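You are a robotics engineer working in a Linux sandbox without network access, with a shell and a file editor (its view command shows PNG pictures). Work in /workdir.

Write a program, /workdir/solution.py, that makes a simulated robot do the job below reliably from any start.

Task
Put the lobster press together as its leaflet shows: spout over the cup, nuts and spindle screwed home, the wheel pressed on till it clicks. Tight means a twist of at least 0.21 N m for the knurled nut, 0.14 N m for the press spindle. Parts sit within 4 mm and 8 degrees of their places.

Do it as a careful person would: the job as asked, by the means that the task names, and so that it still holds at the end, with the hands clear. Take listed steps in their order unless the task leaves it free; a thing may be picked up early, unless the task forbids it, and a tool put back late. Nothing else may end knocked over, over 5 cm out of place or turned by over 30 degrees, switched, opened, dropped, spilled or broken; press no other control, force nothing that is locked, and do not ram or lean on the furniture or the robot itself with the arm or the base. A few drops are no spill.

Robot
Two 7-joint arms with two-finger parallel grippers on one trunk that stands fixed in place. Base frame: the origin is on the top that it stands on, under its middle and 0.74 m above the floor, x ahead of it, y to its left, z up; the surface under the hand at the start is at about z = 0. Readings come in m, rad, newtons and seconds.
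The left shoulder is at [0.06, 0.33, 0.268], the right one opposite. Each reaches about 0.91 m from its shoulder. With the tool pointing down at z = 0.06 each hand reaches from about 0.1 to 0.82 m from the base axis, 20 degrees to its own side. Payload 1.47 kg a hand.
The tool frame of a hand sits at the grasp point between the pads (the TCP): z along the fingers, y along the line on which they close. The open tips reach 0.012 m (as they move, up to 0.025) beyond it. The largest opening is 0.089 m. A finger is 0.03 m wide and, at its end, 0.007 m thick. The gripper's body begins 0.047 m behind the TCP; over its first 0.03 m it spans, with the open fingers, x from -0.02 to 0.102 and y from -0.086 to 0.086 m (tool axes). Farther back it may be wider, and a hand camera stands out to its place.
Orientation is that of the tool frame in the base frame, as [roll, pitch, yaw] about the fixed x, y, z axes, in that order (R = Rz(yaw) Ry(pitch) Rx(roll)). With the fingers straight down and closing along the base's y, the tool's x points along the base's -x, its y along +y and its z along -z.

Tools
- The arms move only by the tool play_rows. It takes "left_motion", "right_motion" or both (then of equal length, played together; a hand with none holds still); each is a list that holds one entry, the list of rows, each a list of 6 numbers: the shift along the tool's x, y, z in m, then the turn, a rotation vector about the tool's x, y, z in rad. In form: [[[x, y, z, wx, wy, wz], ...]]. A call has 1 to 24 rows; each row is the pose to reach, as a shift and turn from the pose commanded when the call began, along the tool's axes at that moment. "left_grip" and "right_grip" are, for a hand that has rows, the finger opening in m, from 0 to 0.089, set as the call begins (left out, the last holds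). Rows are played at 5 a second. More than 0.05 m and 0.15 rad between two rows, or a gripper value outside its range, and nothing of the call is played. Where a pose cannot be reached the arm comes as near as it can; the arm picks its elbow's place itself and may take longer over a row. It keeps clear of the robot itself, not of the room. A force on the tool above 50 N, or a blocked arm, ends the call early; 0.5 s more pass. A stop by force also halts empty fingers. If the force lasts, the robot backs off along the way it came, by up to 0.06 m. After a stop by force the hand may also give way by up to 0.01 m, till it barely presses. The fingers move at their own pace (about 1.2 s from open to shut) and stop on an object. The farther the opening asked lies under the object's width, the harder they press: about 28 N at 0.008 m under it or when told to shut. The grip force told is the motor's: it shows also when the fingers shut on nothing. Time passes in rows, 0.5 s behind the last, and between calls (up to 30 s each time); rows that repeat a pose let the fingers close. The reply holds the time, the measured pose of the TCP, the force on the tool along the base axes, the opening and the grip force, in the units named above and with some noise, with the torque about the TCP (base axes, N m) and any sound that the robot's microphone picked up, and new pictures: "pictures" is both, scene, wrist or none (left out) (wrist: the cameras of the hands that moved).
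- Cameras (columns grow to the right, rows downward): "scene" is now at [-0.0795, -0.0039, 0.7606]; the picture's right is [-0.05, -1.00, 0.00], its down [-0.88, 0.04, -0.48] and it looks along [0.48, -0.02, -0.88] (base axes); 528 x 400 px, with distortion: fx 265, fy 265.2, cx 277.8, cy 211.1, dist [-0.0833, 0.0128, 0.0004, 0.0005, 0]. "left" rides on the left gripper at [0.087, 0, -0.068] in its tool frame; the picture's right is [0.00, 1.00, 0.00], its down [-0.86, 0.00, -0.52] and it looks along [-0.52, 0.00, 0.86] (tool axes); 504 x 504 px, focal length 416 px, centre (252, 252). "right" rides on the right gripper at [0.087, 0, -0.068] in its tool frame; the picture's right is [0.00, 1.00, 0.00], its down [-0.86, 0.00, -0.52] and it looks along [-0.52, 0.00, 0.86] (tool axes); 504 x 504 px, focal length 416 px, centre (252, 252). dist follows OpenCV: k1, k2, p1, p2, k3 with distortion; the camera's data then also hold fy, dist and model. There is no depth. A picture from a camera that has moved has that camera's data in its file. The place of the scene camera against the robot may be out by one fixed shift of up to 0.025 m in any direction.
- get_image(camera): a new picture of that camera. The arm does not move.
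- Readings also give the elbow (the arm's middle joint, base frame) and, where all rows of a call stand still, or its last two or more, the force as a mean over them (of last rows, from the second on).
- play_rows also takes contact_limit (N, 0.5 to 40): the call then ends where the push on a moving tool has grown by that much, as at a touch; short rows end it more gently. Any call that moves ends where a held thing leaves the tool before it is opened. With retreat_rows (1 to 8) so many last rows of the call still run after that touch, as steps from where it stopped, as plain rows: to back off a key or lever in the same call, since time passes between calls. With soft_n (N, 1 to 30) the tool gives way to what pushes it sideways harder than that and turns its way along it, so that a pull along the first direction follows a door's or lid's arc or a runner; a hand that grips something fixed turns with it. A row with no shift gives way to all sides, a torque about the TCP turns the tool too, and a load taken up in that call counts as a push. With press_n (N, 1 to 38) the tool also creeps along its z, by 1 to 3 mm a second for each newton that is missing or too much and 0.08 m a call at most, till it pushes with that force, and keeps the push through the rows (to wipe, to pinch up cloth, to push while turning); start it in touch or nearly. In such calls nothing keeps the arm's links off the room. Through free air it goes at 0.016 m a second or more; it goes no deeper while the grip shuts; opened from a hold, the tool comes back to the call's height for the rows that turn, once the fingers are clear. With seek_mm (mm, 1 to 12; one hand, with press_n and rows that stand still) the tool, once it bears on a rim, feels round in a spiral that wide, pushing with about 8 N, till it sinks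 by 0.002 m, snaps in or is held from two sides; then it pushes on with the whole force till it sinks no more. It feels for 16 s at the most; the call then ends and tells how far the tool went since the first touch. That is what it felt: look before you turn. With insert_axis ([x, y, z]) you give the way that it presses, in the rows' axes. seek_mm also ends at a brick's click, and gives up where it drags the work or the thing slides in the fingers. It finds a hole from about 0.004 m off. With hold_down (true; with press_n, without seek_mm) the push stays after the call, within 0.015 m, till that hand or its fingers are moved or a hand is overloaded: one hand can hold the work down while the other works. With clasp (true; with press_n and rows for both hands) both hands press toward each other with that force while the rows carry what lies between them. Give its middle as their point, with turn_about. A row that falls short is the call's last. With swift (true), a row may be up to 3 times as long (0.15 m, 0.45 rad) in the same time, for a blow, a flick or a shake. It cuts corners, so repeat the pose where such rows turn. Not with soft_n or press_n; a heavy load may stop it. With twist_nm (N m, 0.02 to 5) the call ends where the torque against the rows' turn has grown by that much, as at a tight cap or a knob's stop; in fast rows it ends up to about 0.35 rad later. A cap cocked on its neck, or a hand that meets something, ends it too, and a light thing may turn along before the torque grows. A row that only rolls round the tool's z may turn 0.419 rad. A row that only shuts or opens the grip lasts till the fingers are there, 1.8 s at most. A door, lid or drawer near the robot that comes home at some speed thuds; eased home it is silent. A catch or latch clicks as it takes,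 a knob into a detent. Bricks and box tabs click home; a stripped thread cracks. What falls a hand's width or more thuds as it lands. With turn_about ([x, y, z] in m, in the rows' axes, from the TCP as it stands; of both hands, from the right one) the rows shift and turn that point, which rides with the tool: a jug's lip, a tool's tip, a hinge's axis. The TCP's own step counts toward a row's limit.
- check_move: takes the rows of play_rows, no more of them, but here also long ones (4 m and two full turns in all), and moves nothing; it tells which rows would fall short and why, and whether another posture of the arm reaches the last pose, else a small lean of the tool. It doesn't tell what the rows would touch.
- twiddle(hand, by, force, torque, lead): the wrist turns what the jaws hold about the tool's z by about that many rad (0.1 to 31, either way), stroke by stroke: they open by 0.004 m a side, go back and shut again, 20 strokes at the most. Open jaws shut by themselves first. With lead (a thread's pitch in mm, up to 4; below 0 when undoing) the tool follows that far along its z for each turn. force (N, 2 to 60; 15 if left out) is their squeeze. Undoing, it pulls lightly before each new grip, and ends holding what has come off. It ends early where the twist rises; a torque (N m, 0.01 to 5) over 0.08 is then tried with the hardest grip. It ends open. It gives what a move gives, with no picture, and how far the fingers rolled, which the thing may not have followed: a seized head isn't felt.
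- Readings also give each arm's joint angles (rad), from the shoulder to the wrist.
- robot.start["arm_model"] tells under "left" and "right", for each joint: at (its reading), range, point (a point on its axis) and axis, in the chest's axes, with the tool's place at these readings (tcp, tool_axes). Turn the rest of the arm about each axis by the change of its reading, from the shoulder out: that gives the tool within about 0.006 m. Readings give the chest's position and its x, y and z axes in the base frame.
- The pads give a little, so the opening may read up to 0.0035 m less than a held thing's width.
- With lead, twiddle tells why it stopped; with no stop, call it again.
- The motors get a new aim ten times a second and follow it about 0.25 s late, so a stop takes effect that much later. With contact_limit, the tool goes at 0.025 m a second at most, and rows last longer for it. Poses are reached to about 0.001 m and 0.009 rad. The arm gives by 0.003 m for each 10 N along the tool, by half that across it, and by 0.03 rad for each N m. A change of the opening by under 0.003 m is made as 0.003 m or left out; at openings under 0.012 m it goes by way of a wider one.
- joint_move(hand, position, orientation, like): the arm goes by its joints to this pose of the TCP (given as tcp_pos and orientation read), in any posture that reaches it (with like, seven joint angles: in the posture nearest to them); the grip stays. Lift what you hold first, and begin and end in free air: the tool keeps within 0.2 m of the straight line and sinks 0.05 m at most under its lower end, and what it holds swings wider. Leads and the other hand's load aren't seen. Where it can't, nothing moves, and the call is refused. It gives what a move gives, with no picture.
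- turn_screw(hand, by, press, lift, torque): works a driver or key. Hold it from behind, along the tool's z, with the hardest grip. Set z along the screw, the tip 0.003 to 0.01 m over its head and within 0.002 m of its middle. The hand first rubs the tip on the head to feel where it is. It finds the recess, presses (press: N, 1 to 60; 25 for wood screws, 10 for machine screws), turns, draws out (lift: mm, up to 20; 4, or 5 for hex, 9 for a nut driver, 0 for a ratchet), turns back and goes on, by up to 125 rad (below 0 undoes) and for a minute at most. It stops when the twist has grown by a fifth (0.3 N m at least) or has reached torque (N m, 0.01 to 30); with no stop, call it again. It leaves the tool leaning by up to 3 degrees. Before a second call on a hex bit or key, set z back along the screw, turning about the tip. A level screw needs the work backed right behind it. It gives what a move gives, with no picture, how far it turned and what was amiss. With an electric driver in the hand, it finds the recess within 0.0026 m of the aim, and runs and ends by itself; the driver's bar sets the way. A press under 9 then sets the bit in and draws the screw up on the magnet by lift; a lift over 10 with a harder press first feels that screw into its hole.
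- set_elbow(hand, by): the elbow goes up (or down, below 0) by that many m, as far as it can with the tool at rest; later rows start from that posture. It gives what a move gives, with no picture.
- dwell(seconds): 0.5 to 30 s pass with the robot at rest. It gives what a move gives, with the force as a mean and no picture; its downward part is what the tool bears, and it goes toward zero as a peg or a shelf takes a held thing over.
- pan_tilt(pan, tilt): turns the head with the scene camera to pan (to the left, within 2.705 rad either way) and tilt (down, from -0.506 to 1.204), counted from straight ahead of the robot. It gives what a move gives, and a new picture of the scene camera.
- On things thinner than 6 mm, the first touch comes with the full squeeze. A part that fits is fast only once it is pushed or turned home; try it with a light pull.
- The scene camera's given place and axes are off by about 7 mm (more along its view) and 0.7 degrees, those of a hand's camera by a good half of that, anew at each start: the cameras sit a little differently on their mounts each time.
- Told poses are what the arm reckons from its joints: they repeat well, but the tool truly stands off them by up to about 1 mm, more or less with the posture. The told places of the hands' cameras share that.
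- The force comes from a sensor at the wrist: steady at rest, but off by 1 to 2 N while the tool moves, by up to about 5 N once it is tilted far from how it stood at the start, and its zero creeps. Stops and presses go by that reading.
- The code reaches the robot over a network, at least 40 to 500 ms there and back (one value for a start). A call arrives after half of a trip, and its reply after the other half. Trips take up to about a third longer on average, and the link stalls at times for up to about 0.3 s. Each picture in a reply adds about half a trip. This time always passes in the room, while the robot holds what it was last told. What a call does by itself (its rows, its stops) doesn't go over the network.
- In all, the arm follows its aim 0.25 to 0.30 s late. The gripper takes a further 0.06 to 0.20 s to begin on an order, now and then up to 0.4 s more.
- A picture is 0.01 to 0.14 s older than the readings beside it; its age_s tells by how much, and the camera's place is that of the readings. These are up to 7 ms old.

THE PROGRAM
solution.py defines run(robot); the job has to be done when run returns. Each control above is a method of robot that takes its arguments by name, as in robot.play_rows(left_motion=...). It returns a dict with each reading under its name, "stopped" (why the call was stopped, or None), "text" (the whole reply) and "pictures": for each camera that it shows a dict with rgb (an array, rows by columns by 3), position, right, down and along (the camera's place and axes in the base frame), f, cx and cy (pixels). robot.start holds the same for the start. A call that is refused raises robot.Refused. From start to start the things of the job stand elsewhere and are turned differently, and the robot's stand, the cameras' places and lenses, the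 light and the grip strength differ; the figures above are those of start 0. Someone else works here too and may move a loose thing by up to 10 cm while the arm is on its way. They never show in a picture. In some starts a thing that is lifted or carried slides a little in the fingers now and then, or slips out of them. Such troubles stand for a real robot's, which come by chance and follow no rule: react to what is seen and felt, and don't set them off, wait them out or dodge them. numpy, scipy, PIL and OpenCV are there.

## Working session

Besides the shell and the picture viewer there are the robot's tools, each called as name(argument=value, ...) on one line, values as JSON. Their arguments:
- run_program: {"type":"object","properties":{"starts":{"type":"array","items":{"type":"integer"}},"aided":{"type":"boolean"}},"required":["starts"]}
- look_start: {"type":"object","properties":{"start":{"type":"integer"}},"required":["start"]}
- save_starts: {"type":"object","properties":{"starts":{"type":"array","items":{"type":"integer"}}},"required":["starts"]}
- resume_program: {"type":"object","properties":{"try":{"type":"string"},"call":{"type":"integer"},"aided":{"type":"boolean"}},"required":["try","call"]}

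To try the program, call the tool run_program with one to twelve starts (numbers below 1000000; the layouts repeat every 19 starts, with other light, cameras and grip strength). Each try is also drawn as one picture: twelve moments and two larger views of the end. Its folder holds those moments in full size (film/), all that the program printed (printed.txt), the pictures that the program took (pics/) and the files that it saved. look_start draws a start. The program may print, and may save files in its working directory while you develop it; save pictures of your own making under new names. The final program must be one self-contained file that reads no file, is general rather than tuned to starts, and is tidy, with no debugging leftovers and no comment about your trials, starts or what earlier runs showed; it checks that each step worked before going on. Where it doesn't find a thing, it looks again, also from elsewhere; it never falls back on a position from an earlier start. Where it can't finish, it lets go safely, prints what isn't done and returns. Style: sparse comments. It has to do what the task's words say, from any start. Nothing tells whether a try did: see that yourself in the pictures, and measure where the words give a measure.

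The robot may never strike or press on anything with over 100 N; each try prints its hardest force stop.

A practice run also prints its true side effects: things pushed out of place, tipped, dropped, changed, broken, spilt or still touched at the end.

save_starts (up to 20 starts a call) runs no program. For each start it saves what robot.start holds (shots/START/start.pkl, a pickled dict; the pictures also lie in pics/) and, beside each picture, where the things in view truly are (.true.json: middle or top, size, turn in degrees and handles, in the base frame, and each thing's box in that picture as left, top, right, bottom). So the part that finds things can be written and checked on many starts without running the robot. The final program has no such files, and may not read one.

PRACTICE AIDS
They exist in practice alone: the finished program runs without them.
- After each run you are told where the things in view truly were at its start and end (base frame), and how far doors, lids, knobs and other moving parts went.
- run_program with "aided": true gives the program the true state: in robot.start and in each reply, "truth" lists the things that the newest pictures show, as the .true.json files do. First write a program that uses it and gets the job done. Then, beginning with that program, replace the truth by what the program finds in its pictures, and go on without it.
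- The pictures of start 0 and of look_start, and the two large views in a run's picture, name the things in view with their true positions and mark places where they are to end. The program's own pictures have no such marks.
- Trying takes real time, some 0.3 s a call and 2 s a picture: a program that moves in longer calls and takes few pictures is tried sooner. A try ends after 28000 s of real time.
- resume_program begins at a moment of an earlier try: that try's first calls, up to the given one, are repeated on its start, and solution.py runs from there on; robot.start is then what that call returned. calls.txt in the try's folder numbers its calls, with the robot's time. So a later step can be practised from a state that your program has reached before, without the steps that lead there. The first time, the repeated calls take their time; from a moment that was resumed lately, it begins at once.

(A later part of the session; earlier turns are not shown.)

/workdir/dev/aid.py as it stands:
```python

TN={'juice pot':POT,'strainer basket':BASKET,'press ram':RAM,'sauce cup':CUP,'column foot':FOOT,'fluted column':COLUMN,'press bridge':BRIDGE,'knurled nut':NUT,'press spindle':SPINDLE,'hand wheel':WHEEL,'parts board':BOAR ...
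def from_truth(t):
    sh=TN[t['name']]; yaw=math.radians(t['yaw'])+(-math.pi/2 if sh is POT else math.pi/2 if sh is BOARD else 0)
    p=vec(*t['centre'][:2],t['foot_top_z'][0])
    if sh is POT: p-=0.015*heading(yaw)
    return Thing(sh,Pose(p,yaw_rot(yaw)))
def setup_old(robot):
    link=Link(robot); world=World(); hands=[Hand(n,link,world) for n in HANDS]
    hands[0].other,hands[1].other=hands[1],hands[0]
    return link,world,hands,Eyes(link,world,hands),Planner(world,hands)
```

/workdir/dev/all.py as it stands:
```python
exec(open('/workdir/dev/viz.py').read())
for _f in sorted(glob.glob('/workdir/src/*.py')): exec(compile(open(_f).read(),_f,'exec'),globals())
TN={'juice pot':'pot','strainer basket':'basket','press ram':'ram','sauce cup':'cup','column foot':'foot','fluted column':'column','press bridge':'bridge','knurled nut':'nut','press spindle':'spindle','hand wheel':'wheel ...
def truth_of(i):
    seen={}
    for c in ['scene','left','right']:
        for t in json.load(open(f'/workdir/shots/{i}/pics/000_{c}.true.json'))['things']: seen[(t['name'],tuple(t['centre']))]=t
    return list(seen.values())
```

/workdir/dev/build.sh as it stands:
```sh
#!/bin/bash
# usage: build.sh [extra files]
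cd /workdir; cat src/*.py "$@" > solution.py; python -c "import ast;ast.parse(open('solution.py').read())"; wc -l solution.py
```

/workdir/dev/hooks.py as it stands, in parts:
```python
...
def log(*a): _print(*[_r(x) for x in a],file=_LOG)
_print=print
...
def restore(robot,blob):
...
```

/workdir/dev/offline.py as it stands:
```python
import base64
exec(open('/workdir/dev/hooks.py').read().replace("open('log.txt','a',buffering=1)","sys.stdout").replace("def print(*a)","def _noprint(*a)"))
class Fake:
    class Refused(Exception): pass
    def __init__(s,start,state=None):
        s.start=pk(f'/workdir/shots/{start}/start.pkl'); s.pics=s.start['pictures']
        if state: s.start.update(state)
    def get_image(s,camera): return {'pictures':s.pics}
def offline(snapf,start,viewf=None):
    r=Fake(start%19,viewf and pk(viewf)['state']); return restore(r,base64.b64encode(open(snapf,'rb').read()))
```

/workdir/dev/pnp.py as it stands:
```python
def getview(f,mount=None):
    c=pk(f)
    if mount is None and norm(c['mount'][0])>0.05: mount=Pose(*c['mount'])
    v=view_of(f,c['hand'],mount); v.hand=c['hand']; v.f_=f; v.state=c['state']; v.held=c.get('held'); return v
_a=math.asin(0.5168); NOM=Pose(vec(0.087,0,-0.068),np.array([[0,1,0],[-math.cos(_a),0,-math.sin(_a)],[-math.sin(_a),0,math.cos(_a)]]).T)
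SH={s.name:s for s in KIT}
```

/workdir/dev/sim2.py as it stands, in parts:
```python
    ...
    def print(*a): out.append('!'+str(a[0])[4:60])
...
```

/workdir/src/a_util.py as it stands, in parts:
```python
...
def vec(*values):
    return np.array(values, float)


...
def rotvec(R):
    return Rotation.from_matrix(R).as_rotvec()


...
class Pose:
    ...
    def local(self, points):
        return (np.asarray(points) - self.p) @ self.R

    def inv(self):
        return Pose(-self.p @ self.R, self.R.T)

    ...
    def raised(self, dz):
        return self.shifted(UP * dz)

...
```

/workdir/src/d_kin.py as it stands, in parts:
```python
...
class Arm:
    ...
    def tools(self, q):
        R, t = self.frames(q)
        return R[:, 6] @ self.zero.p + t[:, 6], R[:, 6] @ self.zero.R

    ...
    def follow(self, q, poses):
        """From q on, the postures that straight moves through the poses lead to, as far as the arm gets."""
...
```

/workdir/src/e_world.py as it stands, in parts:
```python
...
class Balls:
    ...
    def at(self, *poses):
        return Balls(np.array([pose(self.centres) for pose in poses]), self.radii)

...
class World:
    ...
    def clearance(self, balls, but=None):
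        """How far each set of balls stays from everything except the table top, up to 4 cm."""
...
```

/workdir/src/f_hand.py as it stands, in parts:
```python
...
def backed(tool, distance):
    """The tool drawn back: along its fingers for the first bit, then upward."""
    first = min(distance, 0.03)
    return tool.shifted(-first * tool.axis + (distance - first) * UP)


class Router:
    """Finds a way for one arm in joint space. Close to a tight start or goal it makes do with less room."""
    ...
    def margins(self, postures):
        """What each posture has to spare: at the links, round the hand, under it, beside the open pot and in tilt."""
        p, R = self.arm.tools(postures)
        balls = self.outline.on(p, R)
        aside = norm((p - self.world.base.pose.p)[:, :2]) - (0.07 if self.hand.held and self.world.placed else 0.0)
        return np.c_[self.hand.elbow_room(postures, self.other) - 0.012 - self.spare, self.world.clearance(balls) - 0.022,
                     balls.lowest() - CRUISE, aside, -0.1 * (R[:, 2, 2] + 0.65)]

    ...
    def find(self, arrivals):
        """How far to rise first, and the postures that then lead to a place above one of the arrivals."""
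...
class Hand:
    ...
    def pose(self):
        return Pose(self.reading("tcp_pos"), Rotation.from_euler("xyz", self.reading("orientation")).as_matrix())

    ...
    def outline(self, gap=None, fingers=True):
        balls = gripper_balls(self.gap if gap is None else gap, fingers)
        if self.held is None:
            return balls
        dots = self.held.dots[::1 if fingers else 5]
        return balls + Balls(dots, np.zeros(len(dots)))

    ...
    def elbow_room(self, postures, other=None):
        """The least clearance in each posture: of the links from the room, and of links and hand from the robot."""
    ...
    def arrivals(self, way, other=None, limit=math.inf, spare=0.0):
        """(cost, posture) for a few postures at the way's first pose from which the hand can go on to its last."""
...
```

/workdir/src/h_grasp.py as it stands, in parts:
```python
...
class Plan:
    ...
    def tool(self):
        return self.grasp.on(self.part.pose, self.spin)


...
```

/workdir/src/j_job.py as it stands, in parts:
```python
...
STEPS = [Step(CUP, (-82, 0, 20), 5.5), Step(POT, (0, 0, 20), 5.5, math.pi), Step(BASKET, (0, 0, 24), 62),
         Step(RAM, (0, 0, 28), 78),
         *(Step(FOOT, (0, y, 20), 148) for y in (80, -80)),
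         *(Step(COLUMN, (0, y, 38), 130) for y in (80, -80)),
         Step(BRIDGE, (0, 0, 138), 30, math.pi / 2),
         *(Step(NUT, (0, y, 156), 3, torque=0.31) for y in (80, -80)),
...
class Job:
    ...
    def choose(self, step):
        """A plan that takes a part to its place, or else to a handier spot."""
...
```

```bash
cd /workdir; cat > tmp/lg.sh <<'E'
#!/bin/bash
# lg.sh run from to : log lines and calls
grep -v -E "inhand|TRUE|  swing [0-9]+ None" runs/$1/log.txt | cut -c1-${4:-210} | sed -n "$2,$3p"
E
chmod +x tmp/lg.sh; tmp/lg.sh 024_start7 28 60; echo; tmp/lg.sh 024_start18 38 58; echo; tmp/lg.sh 024_start11 18 40 260; sed -n '148,158p' runs/024_start7/calls.txt | cut -c1-330;  sed -n '132,140p' runs/024_start18/calls.txt | cut -c1-330
```

```text
== ram left cost 0.527 lean 0.0 True # 104
   confirm [0.1716, 0.0712, 0.0895] 0.741 [0.7415] 0.001 1.0 23
   confirm [-0.0037, 0.0027, 0.0045] 0.38 [0.7416, 0.0618] 0.001 1.0 24
!! The ram: is no longer where it was. # 112
  search views 25 26 cpu 7.301 t 228.3 [('ram', [437.9, 380.0, 49.4], 0.0, 0.762)] missing []
== ram left cost 0.217 lean 0.0 True # 119
   confirm [0.2741, 0.6979, -0.1529] 0.726 [0.7256] 0.0 1.0 27
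   confirm [0.1, 0.0, 1.1] 0.761 [0.7307, 0.7801] 0.001 1.0 28
    gripped # 128 t 245.1 [0.3, 0.2, 0.4] [-2.0, -1.0, 3.0] F [-0.6, 0.2, 0.0] gap 27.9 []
  call 130 play_rows t 248.8 stopped in row 6 (left hand): the held thing left the tool; the commanded pose is now the measured one thud
!! The ram: slipped out of the fingers. # 130
  search views 29 30 cpu 6.006 t 259.2 [('ram', [534.8, 418.3, 25.3], 1.816, 0.725)] missing []
== ram left cost 2.074 lean 2.342 False # 137
   confirm [-0.4243, 0.5011, -0.5697] 0.75 [0.7503] 1.816 1.0 31
   confirm [0.2619, 0.1412, 0.3436] 0.725 [0.6815, 0.7602] 1.816 1.0 32
    gripped # 150 t 296.8 [-0.2, 0.0, -0.2] [3.0, 2.0, 7.0] F [-1.0, 0.0, 0.0] gap 72.3 []
  REFUSED 153 joint_move joint_move was refused (it found no way there; nothing moved)
  swing 153 joint_move was refused (it found no way there; nothing moved) [0.0, -0.0, 0.0, -0.2, 1.3, -0.9, -0.4]
  REFUSED 154 joint_move joint_move was refused (it found no way there; nothing moved)
  swing 154 joint_move was refused (it found no way there; nothing moved) [-0.1, -0.1, 0.2, -0.1, 1.0, -0.8, -0.4]
  REFUSED 155 joint_move joint_move was refused (it found no way there; nothing moved)
  swing 155 joint_move was refused (it found no way there; nothing moved) [-0.1, -0.1, 0.2, -0.1, 1.1, -0.8, -0.4]
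!! The ram: joint_move was refused (it found no way there; nothing moved). # 155
  REFUSED 156 joint_move joint_move was refused (it found no way there; nothing moved)
  swing 156 joint_move was refused (it found no way there; nothing moved) [-0.1, -0.1, 0.2, -0.1, 1.1, -0.7, -0.2]
  REFUSED 157 joint_move joint_move was refused (it found no way there; nothing moved)
  swing 157 joint_move was refused (it found no way there; nothing moved) [-0.1, -0.1, 0.2, -0.1, 1.1, -0.7, -0.2]
  REFUSED 158 joint_move joint_move was refused (it found no way there; nothing moved)
  swing 158 joint_move was refused (it found no way there; nothing moved) [-0.1, -0.1, 0.2, -0.1, 1.1, -0.7, -0.2]
!! The ram: joint_move was refused (it found no way there; nothing moved). # 158
  REFUSED 159 joint_move joint_move was refused (it found no way there; nothing moved)
  swing 159 joint_move was refused (it found no way there; nothing moved) [-0.1, -0.1, 0.2, -0.1, 1.1, -0.7, -0.2]
  REFUSED 160 joint_move joint_move was refused (it found no way there; nothing moved)

  REFUSED 137 joint_move joint_move was refused (it found no way there; nothing moved)
  swing 137 joint_move was refused (it found no way there; nothing moved) [0.3, 0.4, 0.5, -0.2, -1.4, 0.2, -3.5]
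  REFUSED 138 joint_move joint_move was refused (it found no way there; nothing moved)
  swing 138 joint_move was refused (it found no way there; nothing moved) [0.3, 0.4, 0.5, -0.2, -1.4, 0.2, -3.5]
!! The foot: joint_move was refused (it found no way there; nothing moved). # 138
  REFUSED 139 joint_move joint_move was refused (it found no way there; nothing moved)
  swing 139 joint_move was refused (it found no way there; nothing moved) [-0.1, 0.6, 0.5, -0.4, -1.6, 0.1, -2.9]
  REFUSED 140 joint_move joint_move was refused (it found no way there; nothing moved)
  swing 140 joint_move was refused (it found no way there; nothing moved) [-0.1, 0.6, 0.5, -0.4, -1.6, 0.1, -2.9]
  REFUSED 141 joint_move joint_move was refused (it found no way there; nothing moved)
  swing 141 joint_move was refused (it found no way there; nothing moved) [-0.1, 0.6, 0.5, -0.4, -1.6, 0.1, -2.9]
!! The foot: joint_move was refused (it found no way there; nothing moved). # 141
  REFUSED 142 joint_move joint_move was refused (it found no way there; nothing moved)
  swing 142 joint_move was refused (it found no way there; nothing moved) [-0.1, 0.6, 0.5, -0.4, -1.6, 0.1, -2.9]
  REFUSED 143 joint_move joint_move was refused (it found no way there; nothing moved)
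  swing 143 joint_move was refused (it found no way there; nothing moved) [-0.1, 0.6, 0.5, -0.4, -1.6, 0.1, -2.9]
  REFUSED 144 joint_move joint_move was refused (it found no way there; nothing moved)
  swing 144 joint_move was refused (it found no way there; nothing moved) [-0.1, 0.6, 0.5, -0.4, -1.6, 0.1, -2.9]
!! The foot: joint_move was refused (it found no way there; nothing moved). # 144
  REFUSED 145 joint_move joint_move was refused (it found no way there; nothing moved)
  swing 145 joint_move was refused (it found no way there; nothing moved) [-0.1, 0.6, 0.5, -0.4, -1.6, 0.1, -2.9]

== basket left cost 0.397 lean 0.0 True # 84
  call 85 joint_move t 174.5 stopped (left hand): the force on the tool passed its limit at 50 N (the readings are from after the stop); the commanded pose is now the measured one None
  swing 85 stopped (left hand): the force on the tool passed its limit at 50 N (the readings are from after the stop); the commanded pose is now the measured one [0.2115, -0.0348, 0.3647, 0.1425, 0.1134, -0.1002, 0.4958]
  call 86 joint_move t 175.6 stopped (left hand): the force on the tool passed its limit at 58 N (the readings are from after the stop); the commanded pose is now the measured one None
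  swing 86 stopped (left hand): the force on the tool passed its limit at 58 N (the readings are from after the stop); the commanded pose is now the measured one [0.2115, -0.0308, 0.3637, 0.1375, 0.1184, -0.0862, 0.4608]
  call 87 joint_move t 176.7 stopped (left hand): the force on the tool passed its limit at 64 N (the readings are from after the stop); the commanded pose is now the measured one None
  swing 87 stopped (left hand): the force on the tool passed its limit at 64 N (the readings are from after the stop); the commanded pose is now the measured one [0.2105, -0.0348, 0.3617, 0.1385, 0.1184, -0.0732, 0.4268]
!! The basket: stopped (left hand): the force on the tool passed its limit at 64 N (the readings are from after the stop); the commanded pose is now the measured one. # 87
== basket left cost 0.454 lean 0.0 True # 87
  call 88 joint_move t 178.1 stopped (left hand): the force on the tool passed its limit at 70 N (the readings are from after the stop); the commanded pose is now the measured one None
  swing 88 stopped (left hand): the force on the tool passed its limit at 70 N (the readings are from after the stop); the commanded pose is now the measured one [0.2, -0.0, 0.3, 0.1, 0.1, -0.1, 1.0]
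   confirm [0.1869, 0.1336, 0.4184] 0.849 [0.8493] 0.001 1.0 20
   confirm [0.0018, -0.0019, 0.0004] 0.449 [0.8497, 0.0635] 0.001 1.0 21
!! The basket: is no longer where it was. # 96
  search views 22 23 cpu 7.379 t 199.6 [('basket', [460.6, 425.2, 41.1], 0.002, 0.754)] missing []
== basket left cost 0.397 lean 0.0 True # 102
   confirm [0.6437, 0.408, 0.1712] 0.849 [0.8491] 0.001 1.0 24
   confirm [-0.1138, -0.0149, 0.1532] 0.821 [0.8321, 0.8046] 0.001 1.0 25
    gripped # 110 t 215.2 [0.1, -0.5, 0.1] [4.0, -4.0, -2.0] F [0.8, 0.5, 0.4] gap 81.6 ['stops so far: 4, the hardest at 70 N']
    entered # 119 t 229.5 [0.0, -0.0, 51.8] [4.0, -3.0, -1.0] F [0.7, 0.1, -1.5] gap 81.6 ['stops so far: 4, the hardest at 70 N']
    slid # 121 t 233.9 [0.6, -0.6, -0.2] [3.0, -4.0, -1.0] F [1.0, 0.1, -0.7] gap 81.6 ['stops so far: 4, the hardest at 70 N', 'stopped in row 5']
   inspect [-0.1118, -0.4978, -0.1754] 0.003 0.728 0.867 27
== ram left cost 1.811 lean 0.6 True # 124
148 293.2 s play_rows
149 294.8 s play_rows
150 296.8 s play_rows
151 298.6 s play_rows
152 301.3 s play_rows
153 378.5 s play_rows
154 380.5 s play_rows
155 381.7 s play_rows
156 383.6 s play_rows
157 385.9 s play_rows
158 388.3 s joint_move
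132 262.3 s play_rows
133 263.5 s play_rows
134 265.3 s play_rows
135 267.1 s play_rows
136 282.5 s play_rows
137 284.4 s play_rows
138 285.6 s play_rows
139 287.4 s play_rows
140 288.9 s play_rows
```

```bash
cd /workdir && ls runs/024_start11 | grep -v "^v" | tr '\n' ' '; echo; tmp/lg.sh 024_start18 30 38; tmp/lg.sh 024_start18 90 110 | tail -8; grep -B6 -A10 "REFUSED" runs/024_start14/log.txt | grep -v -E "inhand|TRUE" | cut -c1-200 | head -30; cat > tmp/t25.py <<'E'
exec(open('dev/data.py').read())
np.set_printoptions(precision=3,suppress=True,linewidth=170)
for run,n in (('024_start11',19),):
    c=pk(f'runs/{run}/v{n:03d}.pkl'); s=c['state']; print(c['call'],{k:np.array(v) for k,v in s.items() if 'joint' in k or 'tcp' in k})
    d=pk(f'runs/{run}/s084.pkl'); print(d['base'][1][0],d['leaflet'][1][0],[(n,p[0]) for n,p in d['loose'] if n in('basket','ram')])
E
python tmp/t25.py
```

```text
calls.txt film film.png log.txt pics printed.txt s039.pkl s061.pkl s084.pkl s087.pkl s102.pkl s124.pkl s148.pkl s174.pkl s201.pkl s227.pkl s249.pkl s277.pkl s317.pkl s360.pkl s398.pkl solution.py 
    slid # 121 t 241.6 [0.9, 0.3, 1.5] [-0.0, 0.0, -0.0] F [-0.7, 0.0, -1.7] gap 27.6 ['stopped in row 5']
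   inspect [1.6, -0.0, 1.3] 0.003 0.62 0.665 25
== foot left cost 3.401 lean 0.6 True # 124
   confirm [0.0794, -0.2821, 0.8739] 0.793 [0.7934] 0.0 1.0 26
   confirm [-0.0682, 0.0033, 0.0405] 0.797 [0.7906, 0.7962] 0.001 1.0 27
    gripped # 133 t 263.5 [-0.6, 0.0, 0.1] [-0.0, -6.0, 5.0] F [0.3, 0.4, 0.4] gap 31.6 []
  REFUSED 136 joint_move joint_move was refused (it found no way there; nothing moved)
  swing 136 joint_move was refused (it found no way there; nothing moved) [0.3, 0.4, 0.5, -0.2, -1.4, 0.2, -3.5]
  REFUSED 137 joint_move joint_move was refused (it found no way there; nothing moved)
  REFUSED 165 joint_move joint_move was refused (it found no way there; nothing moved)
  swing 165 joint_move was refused (it found no way there; nothing moved) [-0.1, 0.6, 0.5, -0.4, -1.6, 0.1, -2.9]
!! The foot: joint_move was refused (it found no way there; nothing moved). # 165
  REFUSED 166 joint_move joint_move was refused (it found no way there; nothing moved)
  swing 166 joint_move was refused (it found no way there; nothing moved) [-0.1, 0.6, 0.5, -0.4, -1.6, 0.1, -2.9]
  REFUSED 167 joint_move joint_move was refused (it found no way there; nothing moved)
  swing 167 joint_move was refused (it found no way there; nothing moved) [-0.1, 0.6, 0.5, -0.4, -1.6, 0.1, -2.9]
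  REFUSED 168 joint_move joint_move was refused (it found no way there; nothing moved)
    slid # 145 t 298.2 [-0.2, -0.4, -0.1] [-3.0, -2.0, 2.0] F [-1.1, -0.6, 0.7] gap 31.8 ['stopped in row 5']
   inspect [-0.0225, -0.18, -0.1731] 0.004 0.746 0.927 28
== foot right cost 3.937 lean 0.6 True # 148
   confirm [-0.5, -1.1, 0.2] 0.835 [0.8353] 0.0 1.0 29
   confirm [-0.1764, -0.0988, 0.1965] 0.806 [0.8219, 0.7801] 0.001 1.0 30
    gripped # 159 t 327.9 [-0.1, 0.3, 0.2] [-1.0, -6.0, 3.0] F [-0.5, 0.6, 0.2] gap 31.8 []
  REFUSED 162 joint_move joint_move was refused (it found no way there; nothing moved)
  swing 162 joint_move was refused (it found no way there; nothing moved) [0.3, 0.6, 0.5, -0.3, -1.5, 0.4, -3.2]
  REFUSED 163 joint_move joint_move was refused (it found no way there; nothing moved)
  swing 163 joint_move was refused (it found no way there; nothing moved) [0.3, 0.6, 0.5, -0.3, -1.5, 0.4, -3.2]
  REFUSED 164 joint_move joint_move was refused (it found no way there; nothing moved)
  swing 164 joint_move was refused (it found no way there; nothing moved) [0.3, 0.6, 0.5, -0.3, -1.5, 0.4, -3.2]
!! The foot: joint_move was refused (it found no way there; nothing moved). # 164
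  call 166 joint_move t 338.7 stopped (right hand): the held thing left the tool; the commanded pose is now the measured one thud
!! The foot: slipped out of the fingers. # 166
  swing 167 None [0.066, 0.0122, -0.049, 0.0028, -0.0279, -0.0096, 0.0309]
  search views 31 32 cpu 3.003 t 353.8 [('foot', [536.8, -400.4, 8.6], 0.0, 0.804)] missing []
== foot right cost 3.926 lean 0.6 True # 173
   confirm [-0.2, -1.3, 0.5] 0.837 [0.8369] 0.0 1.0 33
   confirm [-0.0409, 0.3286, 0.343] 0.814 [0.82, 0.7993] 0.0 1.0 34
    gripped # 182 t 374.9 [-0.0, 0.6, 0.7] [0.0, -4.0, 0.0] F [-0.7, 0.5, 0.2] gap 31.4 []
84 {'left_tcp_pos': array([0.358, 0.136, 0.156]), 'left_joint angles': array([ 0.531, -0.29 ,  0.045,  2.562,  0.017,  0.862,  1.26 ]), 'right_tcp_pos': array([ 0.479, -0.301,  0.41 ]), 'right_joint angles': array([-0.379, -0.176,  0.393,  1.691,  0.065,  1.614,  1.555]), "left joints allow a turn about the tool's z of": array([ 5.061, -1.92 ]), "right joints allow a turn about the tool's z of": array([ 1.222, -6.283])}
[ 0.386  0.104 -0.   ] [0.541 0.128 0.   ] [('ram', array([0.183, 0.45 , 0.001])), ('basket', array([ 0.445,  0.373, -0.   ]))]
```

View /workdir/runs/024_start11/film.png

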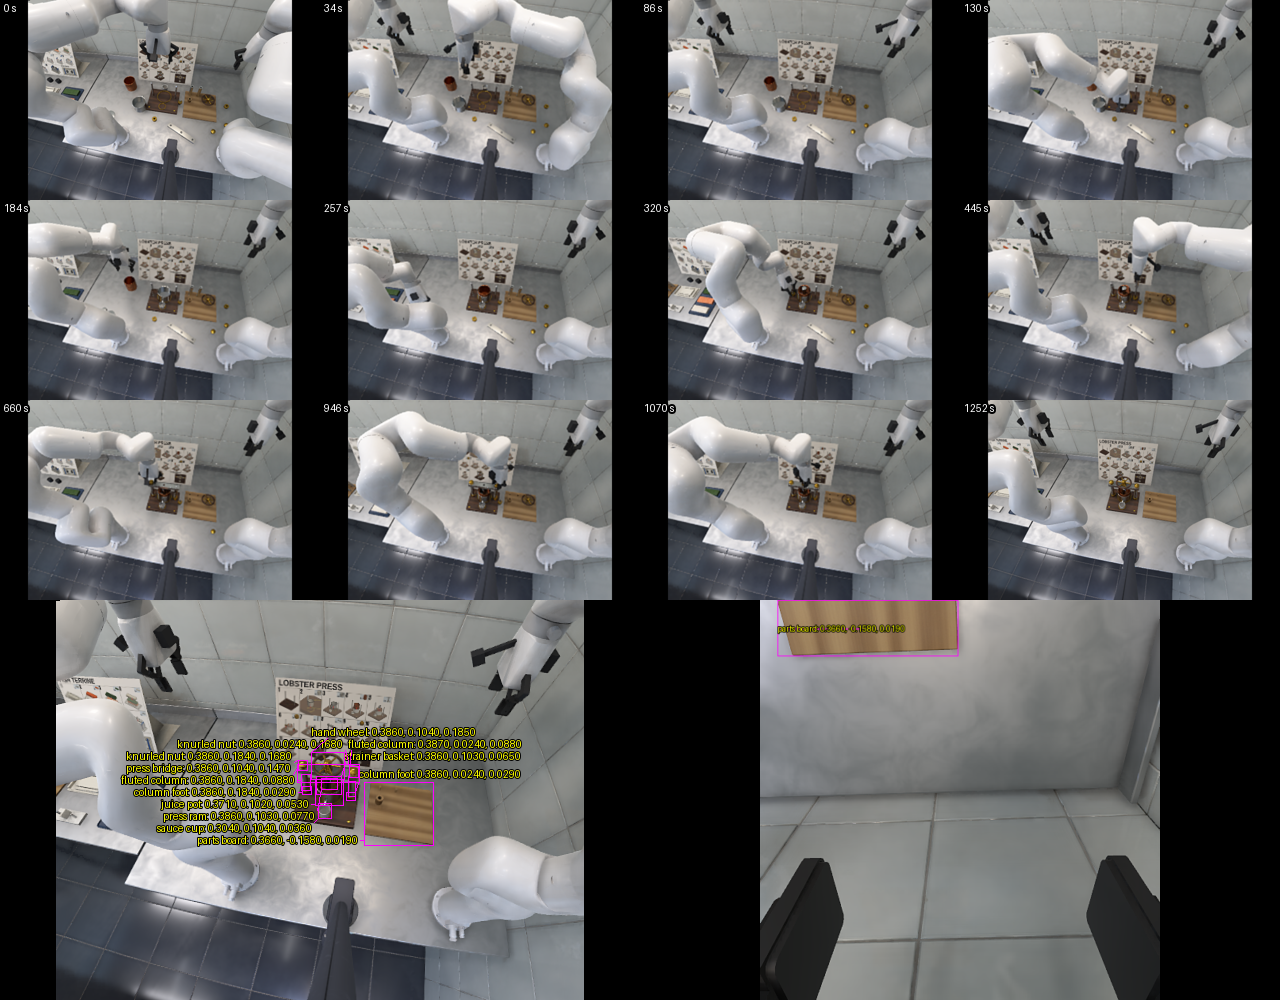

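```bash
cd /workdir && cat > tmp/t25.py <<'E'
exec(open('dev/data.py').read())
np.set_printoptions(precision=3,suppress=True,linewidth=170)
run='024_start11'
job,_=offline(f'runs/{run}/s084.pkl',11,f'runs/{run}/v019.pkl'); w=job.world; w.doubt=0; h=job.hands[0]
plan,_=job.choose(STEPS[2]); t=plan.tool; print(plan.cost,h.gap,plan.opening)
arr=list(itertools.islice(h.arrivals([backed(t,0.11),backed(t,0.03),t]),3)); R=Router(h,max(plan.opening,h.gap),0); rise,way=R.find(arr); print(rise,h.q,way)
print(R.allowed[:4]*1000)
line=np.linspace(h.q,way[0],25); m=R.margins(line)*1000; p=h.arm.tools(line)[0]
for i in range(0,25,2): print(line[i]-way[0],w.base.pose.local(p[i])*1000,m[i,:3], w.clearance(h.outline().at(h.arm.tool(line[i])))*1000)
E
python tmp/t25.py; sed -n 83,90p runs/024_start11/calls.txt
```

```text
0.3970780914221709 0.024 0.089
0.0 [ 0.531 -0.29   0.045  2.562  0.017  0.862  1.26 ] [array([ 0.279, -0.248, -0.374,  2.394, -0.106,  0.981,  0.68 ])]
[[ 26.     12.332  16.287  39.802  32.997]
 [ 26.     16.     76.286  39.802  32.997]
 [ 26.     16.    156.286  39.802  32.997]
 [ 26.     16.    236.286  39.802  32.997]]
[ 0.252 -0.042  0.419  0.168  0.123 -0.119  0.58 ] [-27.249  31.7   155.754] [28.    14.332 18.287] [27.515]
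[ 0.231 -0.038  0.384  0.154  0.113 -0.109  0.531] [-14.461  47.026 159.314] [28.     3.384 21.797] [8.203]
[ 0.21  -0.035  0.349  0.14   0.103 -0.099  0.483] [ -2.446  63.345 162.763] [28.     2.673 25.195] [-4.3]
[ 0.189 -0.031  0.314  0.126  0.093 -0.089  0.435] [  8.718  80.615 166.101] [28.     8.737 28.48 ] [0.873]
[ 0.168 -0.028  0.279  0.112  0.082 -0.079  0.387] [ 18.958  98.785 169.328] [28.    13.722 31.673] [7.757]
[ 0.147 -0.024  0.244  0.098  0.072 -0.07   0.338] [ 28.201 117.803 172.445] [28.    15.749 34.775] [21.721]
[ 0.126 -0.021  0.209  0.084  0.062 -0.06   0.29 ] [ 36.379 137.609 175.453] [28.    18.    37.789] [40.]
[ 0.105 -0.017  0.174  0.07   0.051 -0.05   0.242] [ 43.429 158.137 178.353] [28.    18.    40.717] [40.]
[ 0.084 -0.014  0.14   0.056  0.041 -0.04   0.193] [ 49.289 179.318 181.149] [28.    18.    43.561] [40.]
[ 0.063 -0.01   0.105  0.042  0.031 -0.03   0.145] [ 53.904 201.078 183.844] [28.    18.    46.325] [40.]
[ 0.042 -0.007  0.07   0.028  0.021 -0.02   0.097] [ 57.222 223.338 186.44 ] [28.    18.    49.012] [40.]
[ 0.021 -0.003  0.035  0.014  0.01  -0.01   0.048] [ 59.199 246.016 188.943] [28.    18.    51.625] [40.]
[0. 0. 0. 0. 0. 0. 0.] [ 59.793 269.024 191.356] [28.    18.    54.165] [40.]
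83 172.9 s play_rows
84 173.0 s get_image
85 174.5 s joint_move
86 175.6 s joint_move
87 176.7 s joint_move
88 178.1 s joint_move
89 179.6 s play_rows
90 181.7 s joint_move
```

```bash
cd /workdir && cat > tmp/t26.py <<'E'
exec(open('dev/data.py').read())
np.set_printoptions(precision=2,suppress=True,linewidth=170)
for run,snapn,vn,dq in (('024_start18',124,27,[0.3,0.4,0.5,-0.2,-1.4,0.2,-3.5]),('024_start14',148,30,[0.3,0.6,0.5,-0.3,-1.5,0.4,-3.2]),('024_start7',137,32,[0,0,0,-0.2,1.3,-0.9,-0.4])):
    job,_=offline(f'runs/{run}/s{snapn:03d}.pkl',int(run.split('start')[1]),f'runs/{run}/v{vn:03d}.pkl'); w=job.world; w.doubt=0
    h={x.name:x for x in job.hands}[pk(f'runs/{run}/v{vn:03d}.pkl')['hand']]
    print(run,h.name,h.q,h.pose.p,h.pose.axis); print(h.arm.limits.T)
    path=h.arm.follow(h.q,[h.pose.raised(0.02*i) for i in range(1,12)])
    for q in path[[4,8]]:
        line=np.linspace(q,q-dq,7); p,R=h.arm.tools(line)
        for i in range(7): print('  ',line[i],p[i],R[i][:,2],h.elbow_room(line[i:i+1]))
        print()
E
python tmp/t26.py
```

```text
024_start18 left [ 1.06  0.27  0.43  2.31 -1.13  0.77 -0.93] [ 0.19 -0.12  0.07] [ 0.56 -0.1  -0.83]
[[-3.05 -2.02 -3.05 -0.05 -3.05 -1.66 -3.05]
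 [ 3.05  2.06  3.05  3.16  3.05  3.11  3.05]]
   [ 1.02  0.06  0.48  2.32 -0.88  0.83 -1.19] [ 0.19 -0.12  0.15] [ 0.56 -0.1  -0.83] [0.02]
   [ 0.97 -0.01  0.39  2.35 -0.65  0.8  -0.6 ] [ 0.22 -0.09  0.15] [ 0.45 -0.01 -0.89] [0.03]
   [ 0.92 -0.08  0.31  2.38 -0.41  0.76 -0.02] [ 0.25 -0.07  0.16] [ 0.32 -0.   -0.95] [0.04]
   [ 0.87 -0.14  0.23  2.42 -0.18  0.73  0.56] [ 0.28 -0.04  0.17] [ 0.2  -0.06 -0.98] [0.04]
   [ 0.82 -0.21  0.14  2.45  0.05  0.7   1.15] [ 0.3  -0.03  0.19] [ 0.11 -0.17 -0.98] [0.04]
   [ 0.77 -0.28  0.06  2.48  0.29  0.66  1.73] [ 0.33 -0.01  0.21] [ 0.07 -0.31 -0.95] [0.04]
   [ 0.72 -0.34 -0.02  2.52  0.52  0.63  2.31] [0.37 0.02 0.23] [ 0.09 -0.47 -0.88] [0.04]

   [ 1.03 -0.1   0.48  2.25 -0.68  0.95 -1.41] [ 0.19 -0.12  0.23] [ 0.56 -0.1  -0.83] [-0.]
   [ 0.98 -0.16  0.4   2.28 -0.45  0.91 -0.83] [ 0.21 -0.09  0.23] [ 0.42 -0.06 -0.91] [0.01]
   [ 0.93 -0.23  0.32  2.31 -0.21  0.88 -0.25] [ 0.24 -0.07  0.23] [ 0.28 -0.09 -0.96] [0.04]
   [ 0.88 -0.3   0.23  2.35  0.02  0.85  0.34] [ 0.26 -0.06  0.25] [ 0.15 -0.19 -0.97] [0.04]
   [ 0.83 -0.36  0.15  2.38  0.25  0.81  0.92] [ 0.28 -0.05  0.27] [ 0.07 -0.33 -0.94] [0.04]
   [ 0.78 -0.43  0.07  2.41  0.49  0.78  1.5 ] [ 0.31 -0.03  0.3 ] [ 0.04 -0.5  -0.86] [0.04]
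   [ 0.73 -0.5  -0.02  2.45  0.72  0.75  2.09] [ 0.34 -0.01  0.33] [ 0.08 -0.67 -0.74] [0.04]

024_start14 right [ 0.73  0.39  0.89  2.26 -1.04  1.11 -0.64] [0.16 0.09 0.07] [ 0.56 -0.1  -0.83]
[[-3.05 -2.02 -3.05 -0.05 -3.05 -1.66 -3.05]
 [ 3.05  2.06  3.05  3.16  3.05  3.11  3.05]]
   [ 0.61  0.14  1.01  2.25 -0.79  1.13 -0.88] [0.16 0.09 0.15] [ 0.56 -0.1  -0.83] [0.02]
   [ 0.56  0.04  0.93  2.3  -0.54  1.07 -0.35] [0.18 0.06 0.14] [ 0.41 -0.19 -0.89] [0.02]
   [ 0.51 -0.06  0.84  2.35 -0.29  1.    0.19] [0.19 0.04 0.14] [ 0.25 -0.2  -0.95] [0.04]
   [ 0.46 -0.16  0.76  2.4  -0.04  0.93  0.72] [0.21 0.03 0.15] [ 0.11 -0.12 -0.99] [0.04]
   [ 0.41 -0.26  0.68  2.45  0.21  0.87  1.25] [0.24 0.02 0.17] [ 0.02  0.04 -1.  ] [0.04]
   [ 0.36 -0.36  0.59  2.5   0.46  0.8   1.79] [0.27 0.02 0.19] [ 0.01  0.23 -0.97] [0.04]
   [ 0.31 -0.46  0.51  2.55  0.71  0.73  2.32] [0.31 0.01 0.23] [ 0.08  0.42 -0.9 ] [0.04]

   [ 0.57 -0.09  1.02  2.17 -0.55  1.2  -1.14] [0.16 0.09 0.23] [ 0.56 -0.1  -0.83] [0.01]
   [ 0.52 -0.19  0.94  2.22 -0.3   1.13 -0.61] [0.18 0.07 0.22] [ 0.4  -0.13 -0.91] [0.]
   [ 0.47 -0.29  0.85  2.27 -0.05  1.06 -0.07] [0.19 0.06 0.22] [ 0.25 -0.07 -0.97] [0.04]
   [ 0.42 -0.39  0.77  2.32  0.2   1.    0.46] [0.21 0.06 0.24] [ 0.14  0.07 -0.99] [0.04]
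   [ 0.37 -0.49  0.69  2.37  0.45  0.93  0.99] [0.23 0.06 0.26] [ 0.09  0.25 -0.96] [0.04]
   [ 0.32 -0.59  0.6   2.42  0.7   0.86  1.53] [0.26 0.05 0.3 ] [ 0.11  0.46 -0.88] [0.04]
   [ 0.27 -0.69  0.52  2.47  0.95  0.8   2.06] [0.3  0.04 0.35] [ 0.2   0.64 -0.74] [0.03]

024_start7 left [ 0.09  0.08  0.1   2.69  1.29 -0.28 -0.8 ] [0.47 0.39 0.08] [ 0.46  0.18 -0.87]
[[-3.05 -2.02 -3.05 -0.05 -3.05 -1.66 -3.05]
 [ 3.05  2.06  3.05  3.16  3.05  3.11  3.05]]
   [-0.02 -0.03  0.08  2.31  2.63 -0.43 -2.31] [0.47 0.39 0.16] [ 0.46  0.18 -0.87] [0.04]
   [-0.02 -0.03  0.08  2.35  2.41 -0.28 -2.24] [0.5  0.4  0.16] [ 0.58  0.15 -0.8 ] [0.04]
   [-0.02 -0.03  0.08  2.38  2.2  -0.13 -2.17] [0.53 0.39 0.17] [ 0.66  0.07 -0.75] [0.04]
   [-0.02 -0.03  0.08  2.41  1.98  0.02 -2.11] [0.55 0.37 0.17] [ 0.69 -0.06 -0.72] [0.04]
   [-0.02 -0.03  0.08  2.45  1.76  0.17 -2.04] [0.55 0.34 0.16] [ 0.67 -0.2  -0.72] [0.04]
   [-0.02 -0.03  0.08  2.48  1.55  0.32 -1.97] [0.55 0.3  0.15] [ 0.58 -0.35 -0.74] [0.04]
   [-0.02 -0.03  0.08  2.51  1.33  0.47 -1.91] [0.52 0.26 0.13] [ 0.43 -0.46 -0.77] [0.04]

   [-0.01 -0.12  0.01  2.15  2.84 -0.65 -2.59] [0.47 0.39 0.24] [ 0.46  0.18 -0.87] [0.04]
   [-0.01 -0.12  0.01  2.18  2.62 -0.5  -2.52] [0.5  0.42 0.25] [ 0.58  0.24 -0.78] [0.04]
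   [-0.01 -0.12  0.01  2.22  2.41 -0.35 -2.45] [0.53 0.43 0.26] [ 0.69  0.23 -0.69] [0.04]
   [-0.01 -0.12  0.01  2.25  2.19 -0.2  -2.39] [0.56 0.43 0.27] [ 0.77  0.16 -0.61] [0.04]
   [-0.01 -0.12  0.01  2.28  1.97 -0.05 -2.32] [0.59 0.41 0.28] [ 0.82  0.04 -0.57] [0.04]
   [-0.01 -0.12  0.01  2.32  1.76  0.1  -2.25] [0.6  0.38 0.27] [ 0.82 -0.1  -0.56] [0.04]
   [-0.01 -0.12  0.01  2.35  1.54  0.25 -2.19] [0.6  0.34 0.26] [ 0.76 -0.25 -0.6 ] [0.04]
```

```bash
cd /workdir && cat > tmp/probe.py <<'E'
def run(robot):
    np.set_printoptions(precision=2,suppress=True,linewidth=170)
    st=robot.start; name='left'; seven=st['left_tcp_pos'][1]>0.2
    job,_=restore(robot,BLOBS[seven]); h=job.hands[0]; dq=vec(0,0,0,-0.2,1.3,-0.9,-0.4) if seven else vec(0.3,0.4,0.5,-0.2,-1.4,0.2,-3.5)
    q0=h.q; goal=q0-dq; _print('q',q0,h.pose.p)
    def jm(q,like=True):
        pose=h.arm.tool(q)
        try: r=robot.joint_move(hand=name,position=pose.p.tolist(),orientation=Rotation.from_matrix(pose.R).as_euler('xyz').tolist(),like=q.tolist())
        except robot.Refused as e: return str(e)
        job.link.state.update(r); return None
    line=np.linspace(q0,goal,25); back=h.pose.inv()
    rows=[[float(x) for x in (*d.p,*rotvec(d.R))] for d in (back@h.arm.tool(q) for q in line[1:])]
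    _print('check',robot.check_move(left_motion=[rows])['text'][:600])
    s=0
    for k in range(10):
        for t in [x for x in (1,0.875,0.75,0.625,0.5,0.375,0.25,0.125,0.06) if x>s]:
            r=jm(q0-t*dq)
            if r is None: _print('from',s,'to',t,'ok',h.q-(q0-t*dq)); s=t; break
        else: _print('stuck at',s); break
        if s==1: break
    if s==1: _print('back',jm(q0),h.q-q0)
E
python - <<'E'
import base64
open('/workdir/tmp/blobs.py','w').write('BLOBS='+repr([base64.b64encode(open(f'/workdir/runs/{r}','rb').read()).decode() for r in ('024_start18/s124.pkl','024_start7/s137.pkl')])+'\n')
E
dev/build.sh dev/hooks.py tmp/blobs.py tmp/probe.py
```

```text
2310 solution.py
```

resume_program(try="024_start18", call=135)

```text
start 18: the program ran to its end; ended at 277 s after 5 calls; force stops 0; side effects: press collar is still touched; picture: runs/025_start18/film.png
truly, at the start (base frame, m): juice pot middle [0.42, 0.052, 0.033], turned -17.0 degrees; strainer basket middle [0.282, 0.165, 0.041], turned -16.0 degrees; press ram middle [0.08, 0.111, 0.049], turned -116.0 degrees; sauce cup middle [0.266, 0.068, 0.016], turned -96.0 degrees; column foot middle [0.611, -0.369, 0.009], turned 89.0 degrees; fluted column middle [0.452, -0.304, 0.058], turned -87.0 degrees; column foot middle [0.217, -0.126, 0.009], turned -107.0 degrees; fluted column middle [0.454, -0.364, 0.058], turned -87.0 degrees; press bridge middle [0.212, -0.454, 0.014], turned 34.0 degrees; knurled nut middle [0.3, -0.23, 0.013], turned 172.0 degrees; knurled nut middle [0.413, -0.404, 0.021], turned 72.0 degrees; press spindle middle [0.457, -0.114, 0.029], turned 172.0 degrees; hand wheel middle [0.471, -0.529, 0.015], turned 138.0 degrees; lobster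 press leaflet middle [0.618, -0.058, 0.133], turned -90.0 degrees; parts board middle [0.375, -0.388, 0.019], turned -87.0 degrees
truly, at the end (base frame, m): juice pot middle [0.371, -0.096, 0.053], turned -89.0 degrees; strainer basket middle [0.387, -0.096, 0.065], turned -16.0 degrees; press ram middle [0.388, -0.096, 0.077], turned -116.0 degrees; sauce cup middle [0.304, -0.097, 0.036], turned -157.0 degrees; column foot middle [0.611, -0.369, 0.009], turned 89.0 degrees; fluted column middle [0.452, -0.304, 0.058], turned -87.0 degrees; column foot middle [0.217, -0.124, 0.148], turned -107.0 degrees; fluted column middle [0.454, -0.364, 0.058], turned -87.0 degrees; press bridge middle [0.212, -0.454, 0.014], turned 34.0 degrees; knurled nut middle [0.3, -0.23, 0.013], turned 172.0 degrees; knurled nut middle [0.413, -0.404, 0.021], turned 72.0 degrees; press spindle middle [0.457, -0.114, 0.029], turned 172.0 degrees; hand wheel middle [0.471, -0.529, 0.015], turned 138.0 degrees; parts board middle [0.375, -0.388, 0.019], turned -87.0 degrees; lobster press leaflet middle [0.618, -0.058, 0.133], turned -90.0 degrees
q [ 0.94  0.02  0.53  2.29 -0.83  0.84 -1.28] [ 0.21 -0.12  0.17]
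check left hand would fall short: row 15, 16, 17, 18, 19, 20, 21, 22 (row 15: joint 7 at its end (1 is at the shoulder); short by 0.003 m and 1.309 rad; another posture of the arm reaches the last pose)
from 0 to 1 ok [ 0.    0.   -0.01 -0.   -0.    0.    0.  ]
back None [-0.02  0.    0.02  0.    0.    0.   -0.  ]
```

resume_program(try="024_start7", call=152)

```text
start 7: the program ran to its end; ended at 307 s after 14 calls; force stops 0; side effects: press ram is still touched; picture: runs/026_start7/film.png
truly, at the start (base frame, m): juice pot middle [0.352, 0.157, 0.033], turned -173.0 degrees; strainer basket middle [0.529, 0.218, 0.041], turned -80.0 degrees; press ram middle [0.357, 0.338, 0.049], turned 87.0 degrees; sauce cup middle [0.237, 0.173, 0.016], turned -66.0 degrees; column foot middle [0.191, -0.049, 0.009], turned 27.0 degrees; fluted column middle [0.446, -0.232, 0.058], turned -90.0 degrees; column foot middle [0.251, 0.075, 0.009], turned -151.0 degrees; fluted column middle [0.446, -0.292, 0.058], turned -90.0 degrees; press bridge middle [0.297, -0.452, 0.015], turned 78.0 degrees; knurled nut middle [0.159, -0.11, 0.013], turned 159.0 degrees; knurled nut middle [0.244, -0.112, 0.013], turned 49.0 degrees; press spindle middle [0.39, -0.512, 0.029], turned 105.0 degrees; hand wheel middle [0.507, -0.393, 0.015], turned 98.0 degrees; lobster press leaflet middle [0.597, -0.072, 0.133], turned -88.0 degrees; parts board middle [0.366, -0.313, 0.019], turned -90.0 degrees
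truly, at the end (base frame, m): juice pot middle [0.372, -0.047, 0.053], turned -90.0 degrees; strainer basket middle [0.386, -0.047, 0.065], turned -81.0 degrees; press ram middle [0.607, 0.252, 0.163], turned 49.0 degrees; sauce cup middle [0.304, -0.046, 0.036], turned -75.0 degrees; column foot middle [0.191, -0.049, 0.009], turned 27.0 degrees; fluted column middle [0.446, -0.232, 0.058], turned -90.0 degrees; column foot middle [0.251, 0.075, 0.009], turned -151.0 degrees; fluted column middle [0.446, -0.292, 0.058], turned -90.0 degrees; press bridge middle [0.297, -0.452, 0.015], turned 78.0 degrees; knurled nut middle [0.159, -0.11, 0.013], turned 159.0 degrees; knurled nut middle [0.244, -0.112, 0.013], turned 49.0 degrees; press spindle middle [0.39, -0.512, 0.029], turned 105.0 degrees; hand wheel middle [0.507, -0.393, 0.015], turned 98.0 degrees; lobster press leaflet middle [0.597, -0.072, 0.133], turned -88.0 degrees; parts board middle [0.366, -0.313, 0.019], turned -90.0 degrees
q [-0.12 -0.03  0.14  2.22  2.72 -0.48 -2.43] [0.48 0.4  0.18]
check every row is in reach
from 0 to 0.375 ok [-0.02  0.    0.01 -0.02  0.07 -0.01 -0.07]
from 0.375 to 0.75 ok [ 0.02  0.   -0.02  0.    0.01 -0.   -0.  ]
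from 0.75 to 1 ok [ 0.03  0.   -0.03 -0.   -0.01 -0.    0.01]
back it found no way there; nothing moved [ 0.03  0.   -0.03  0.2  -1.31  0.9   0.41]
```

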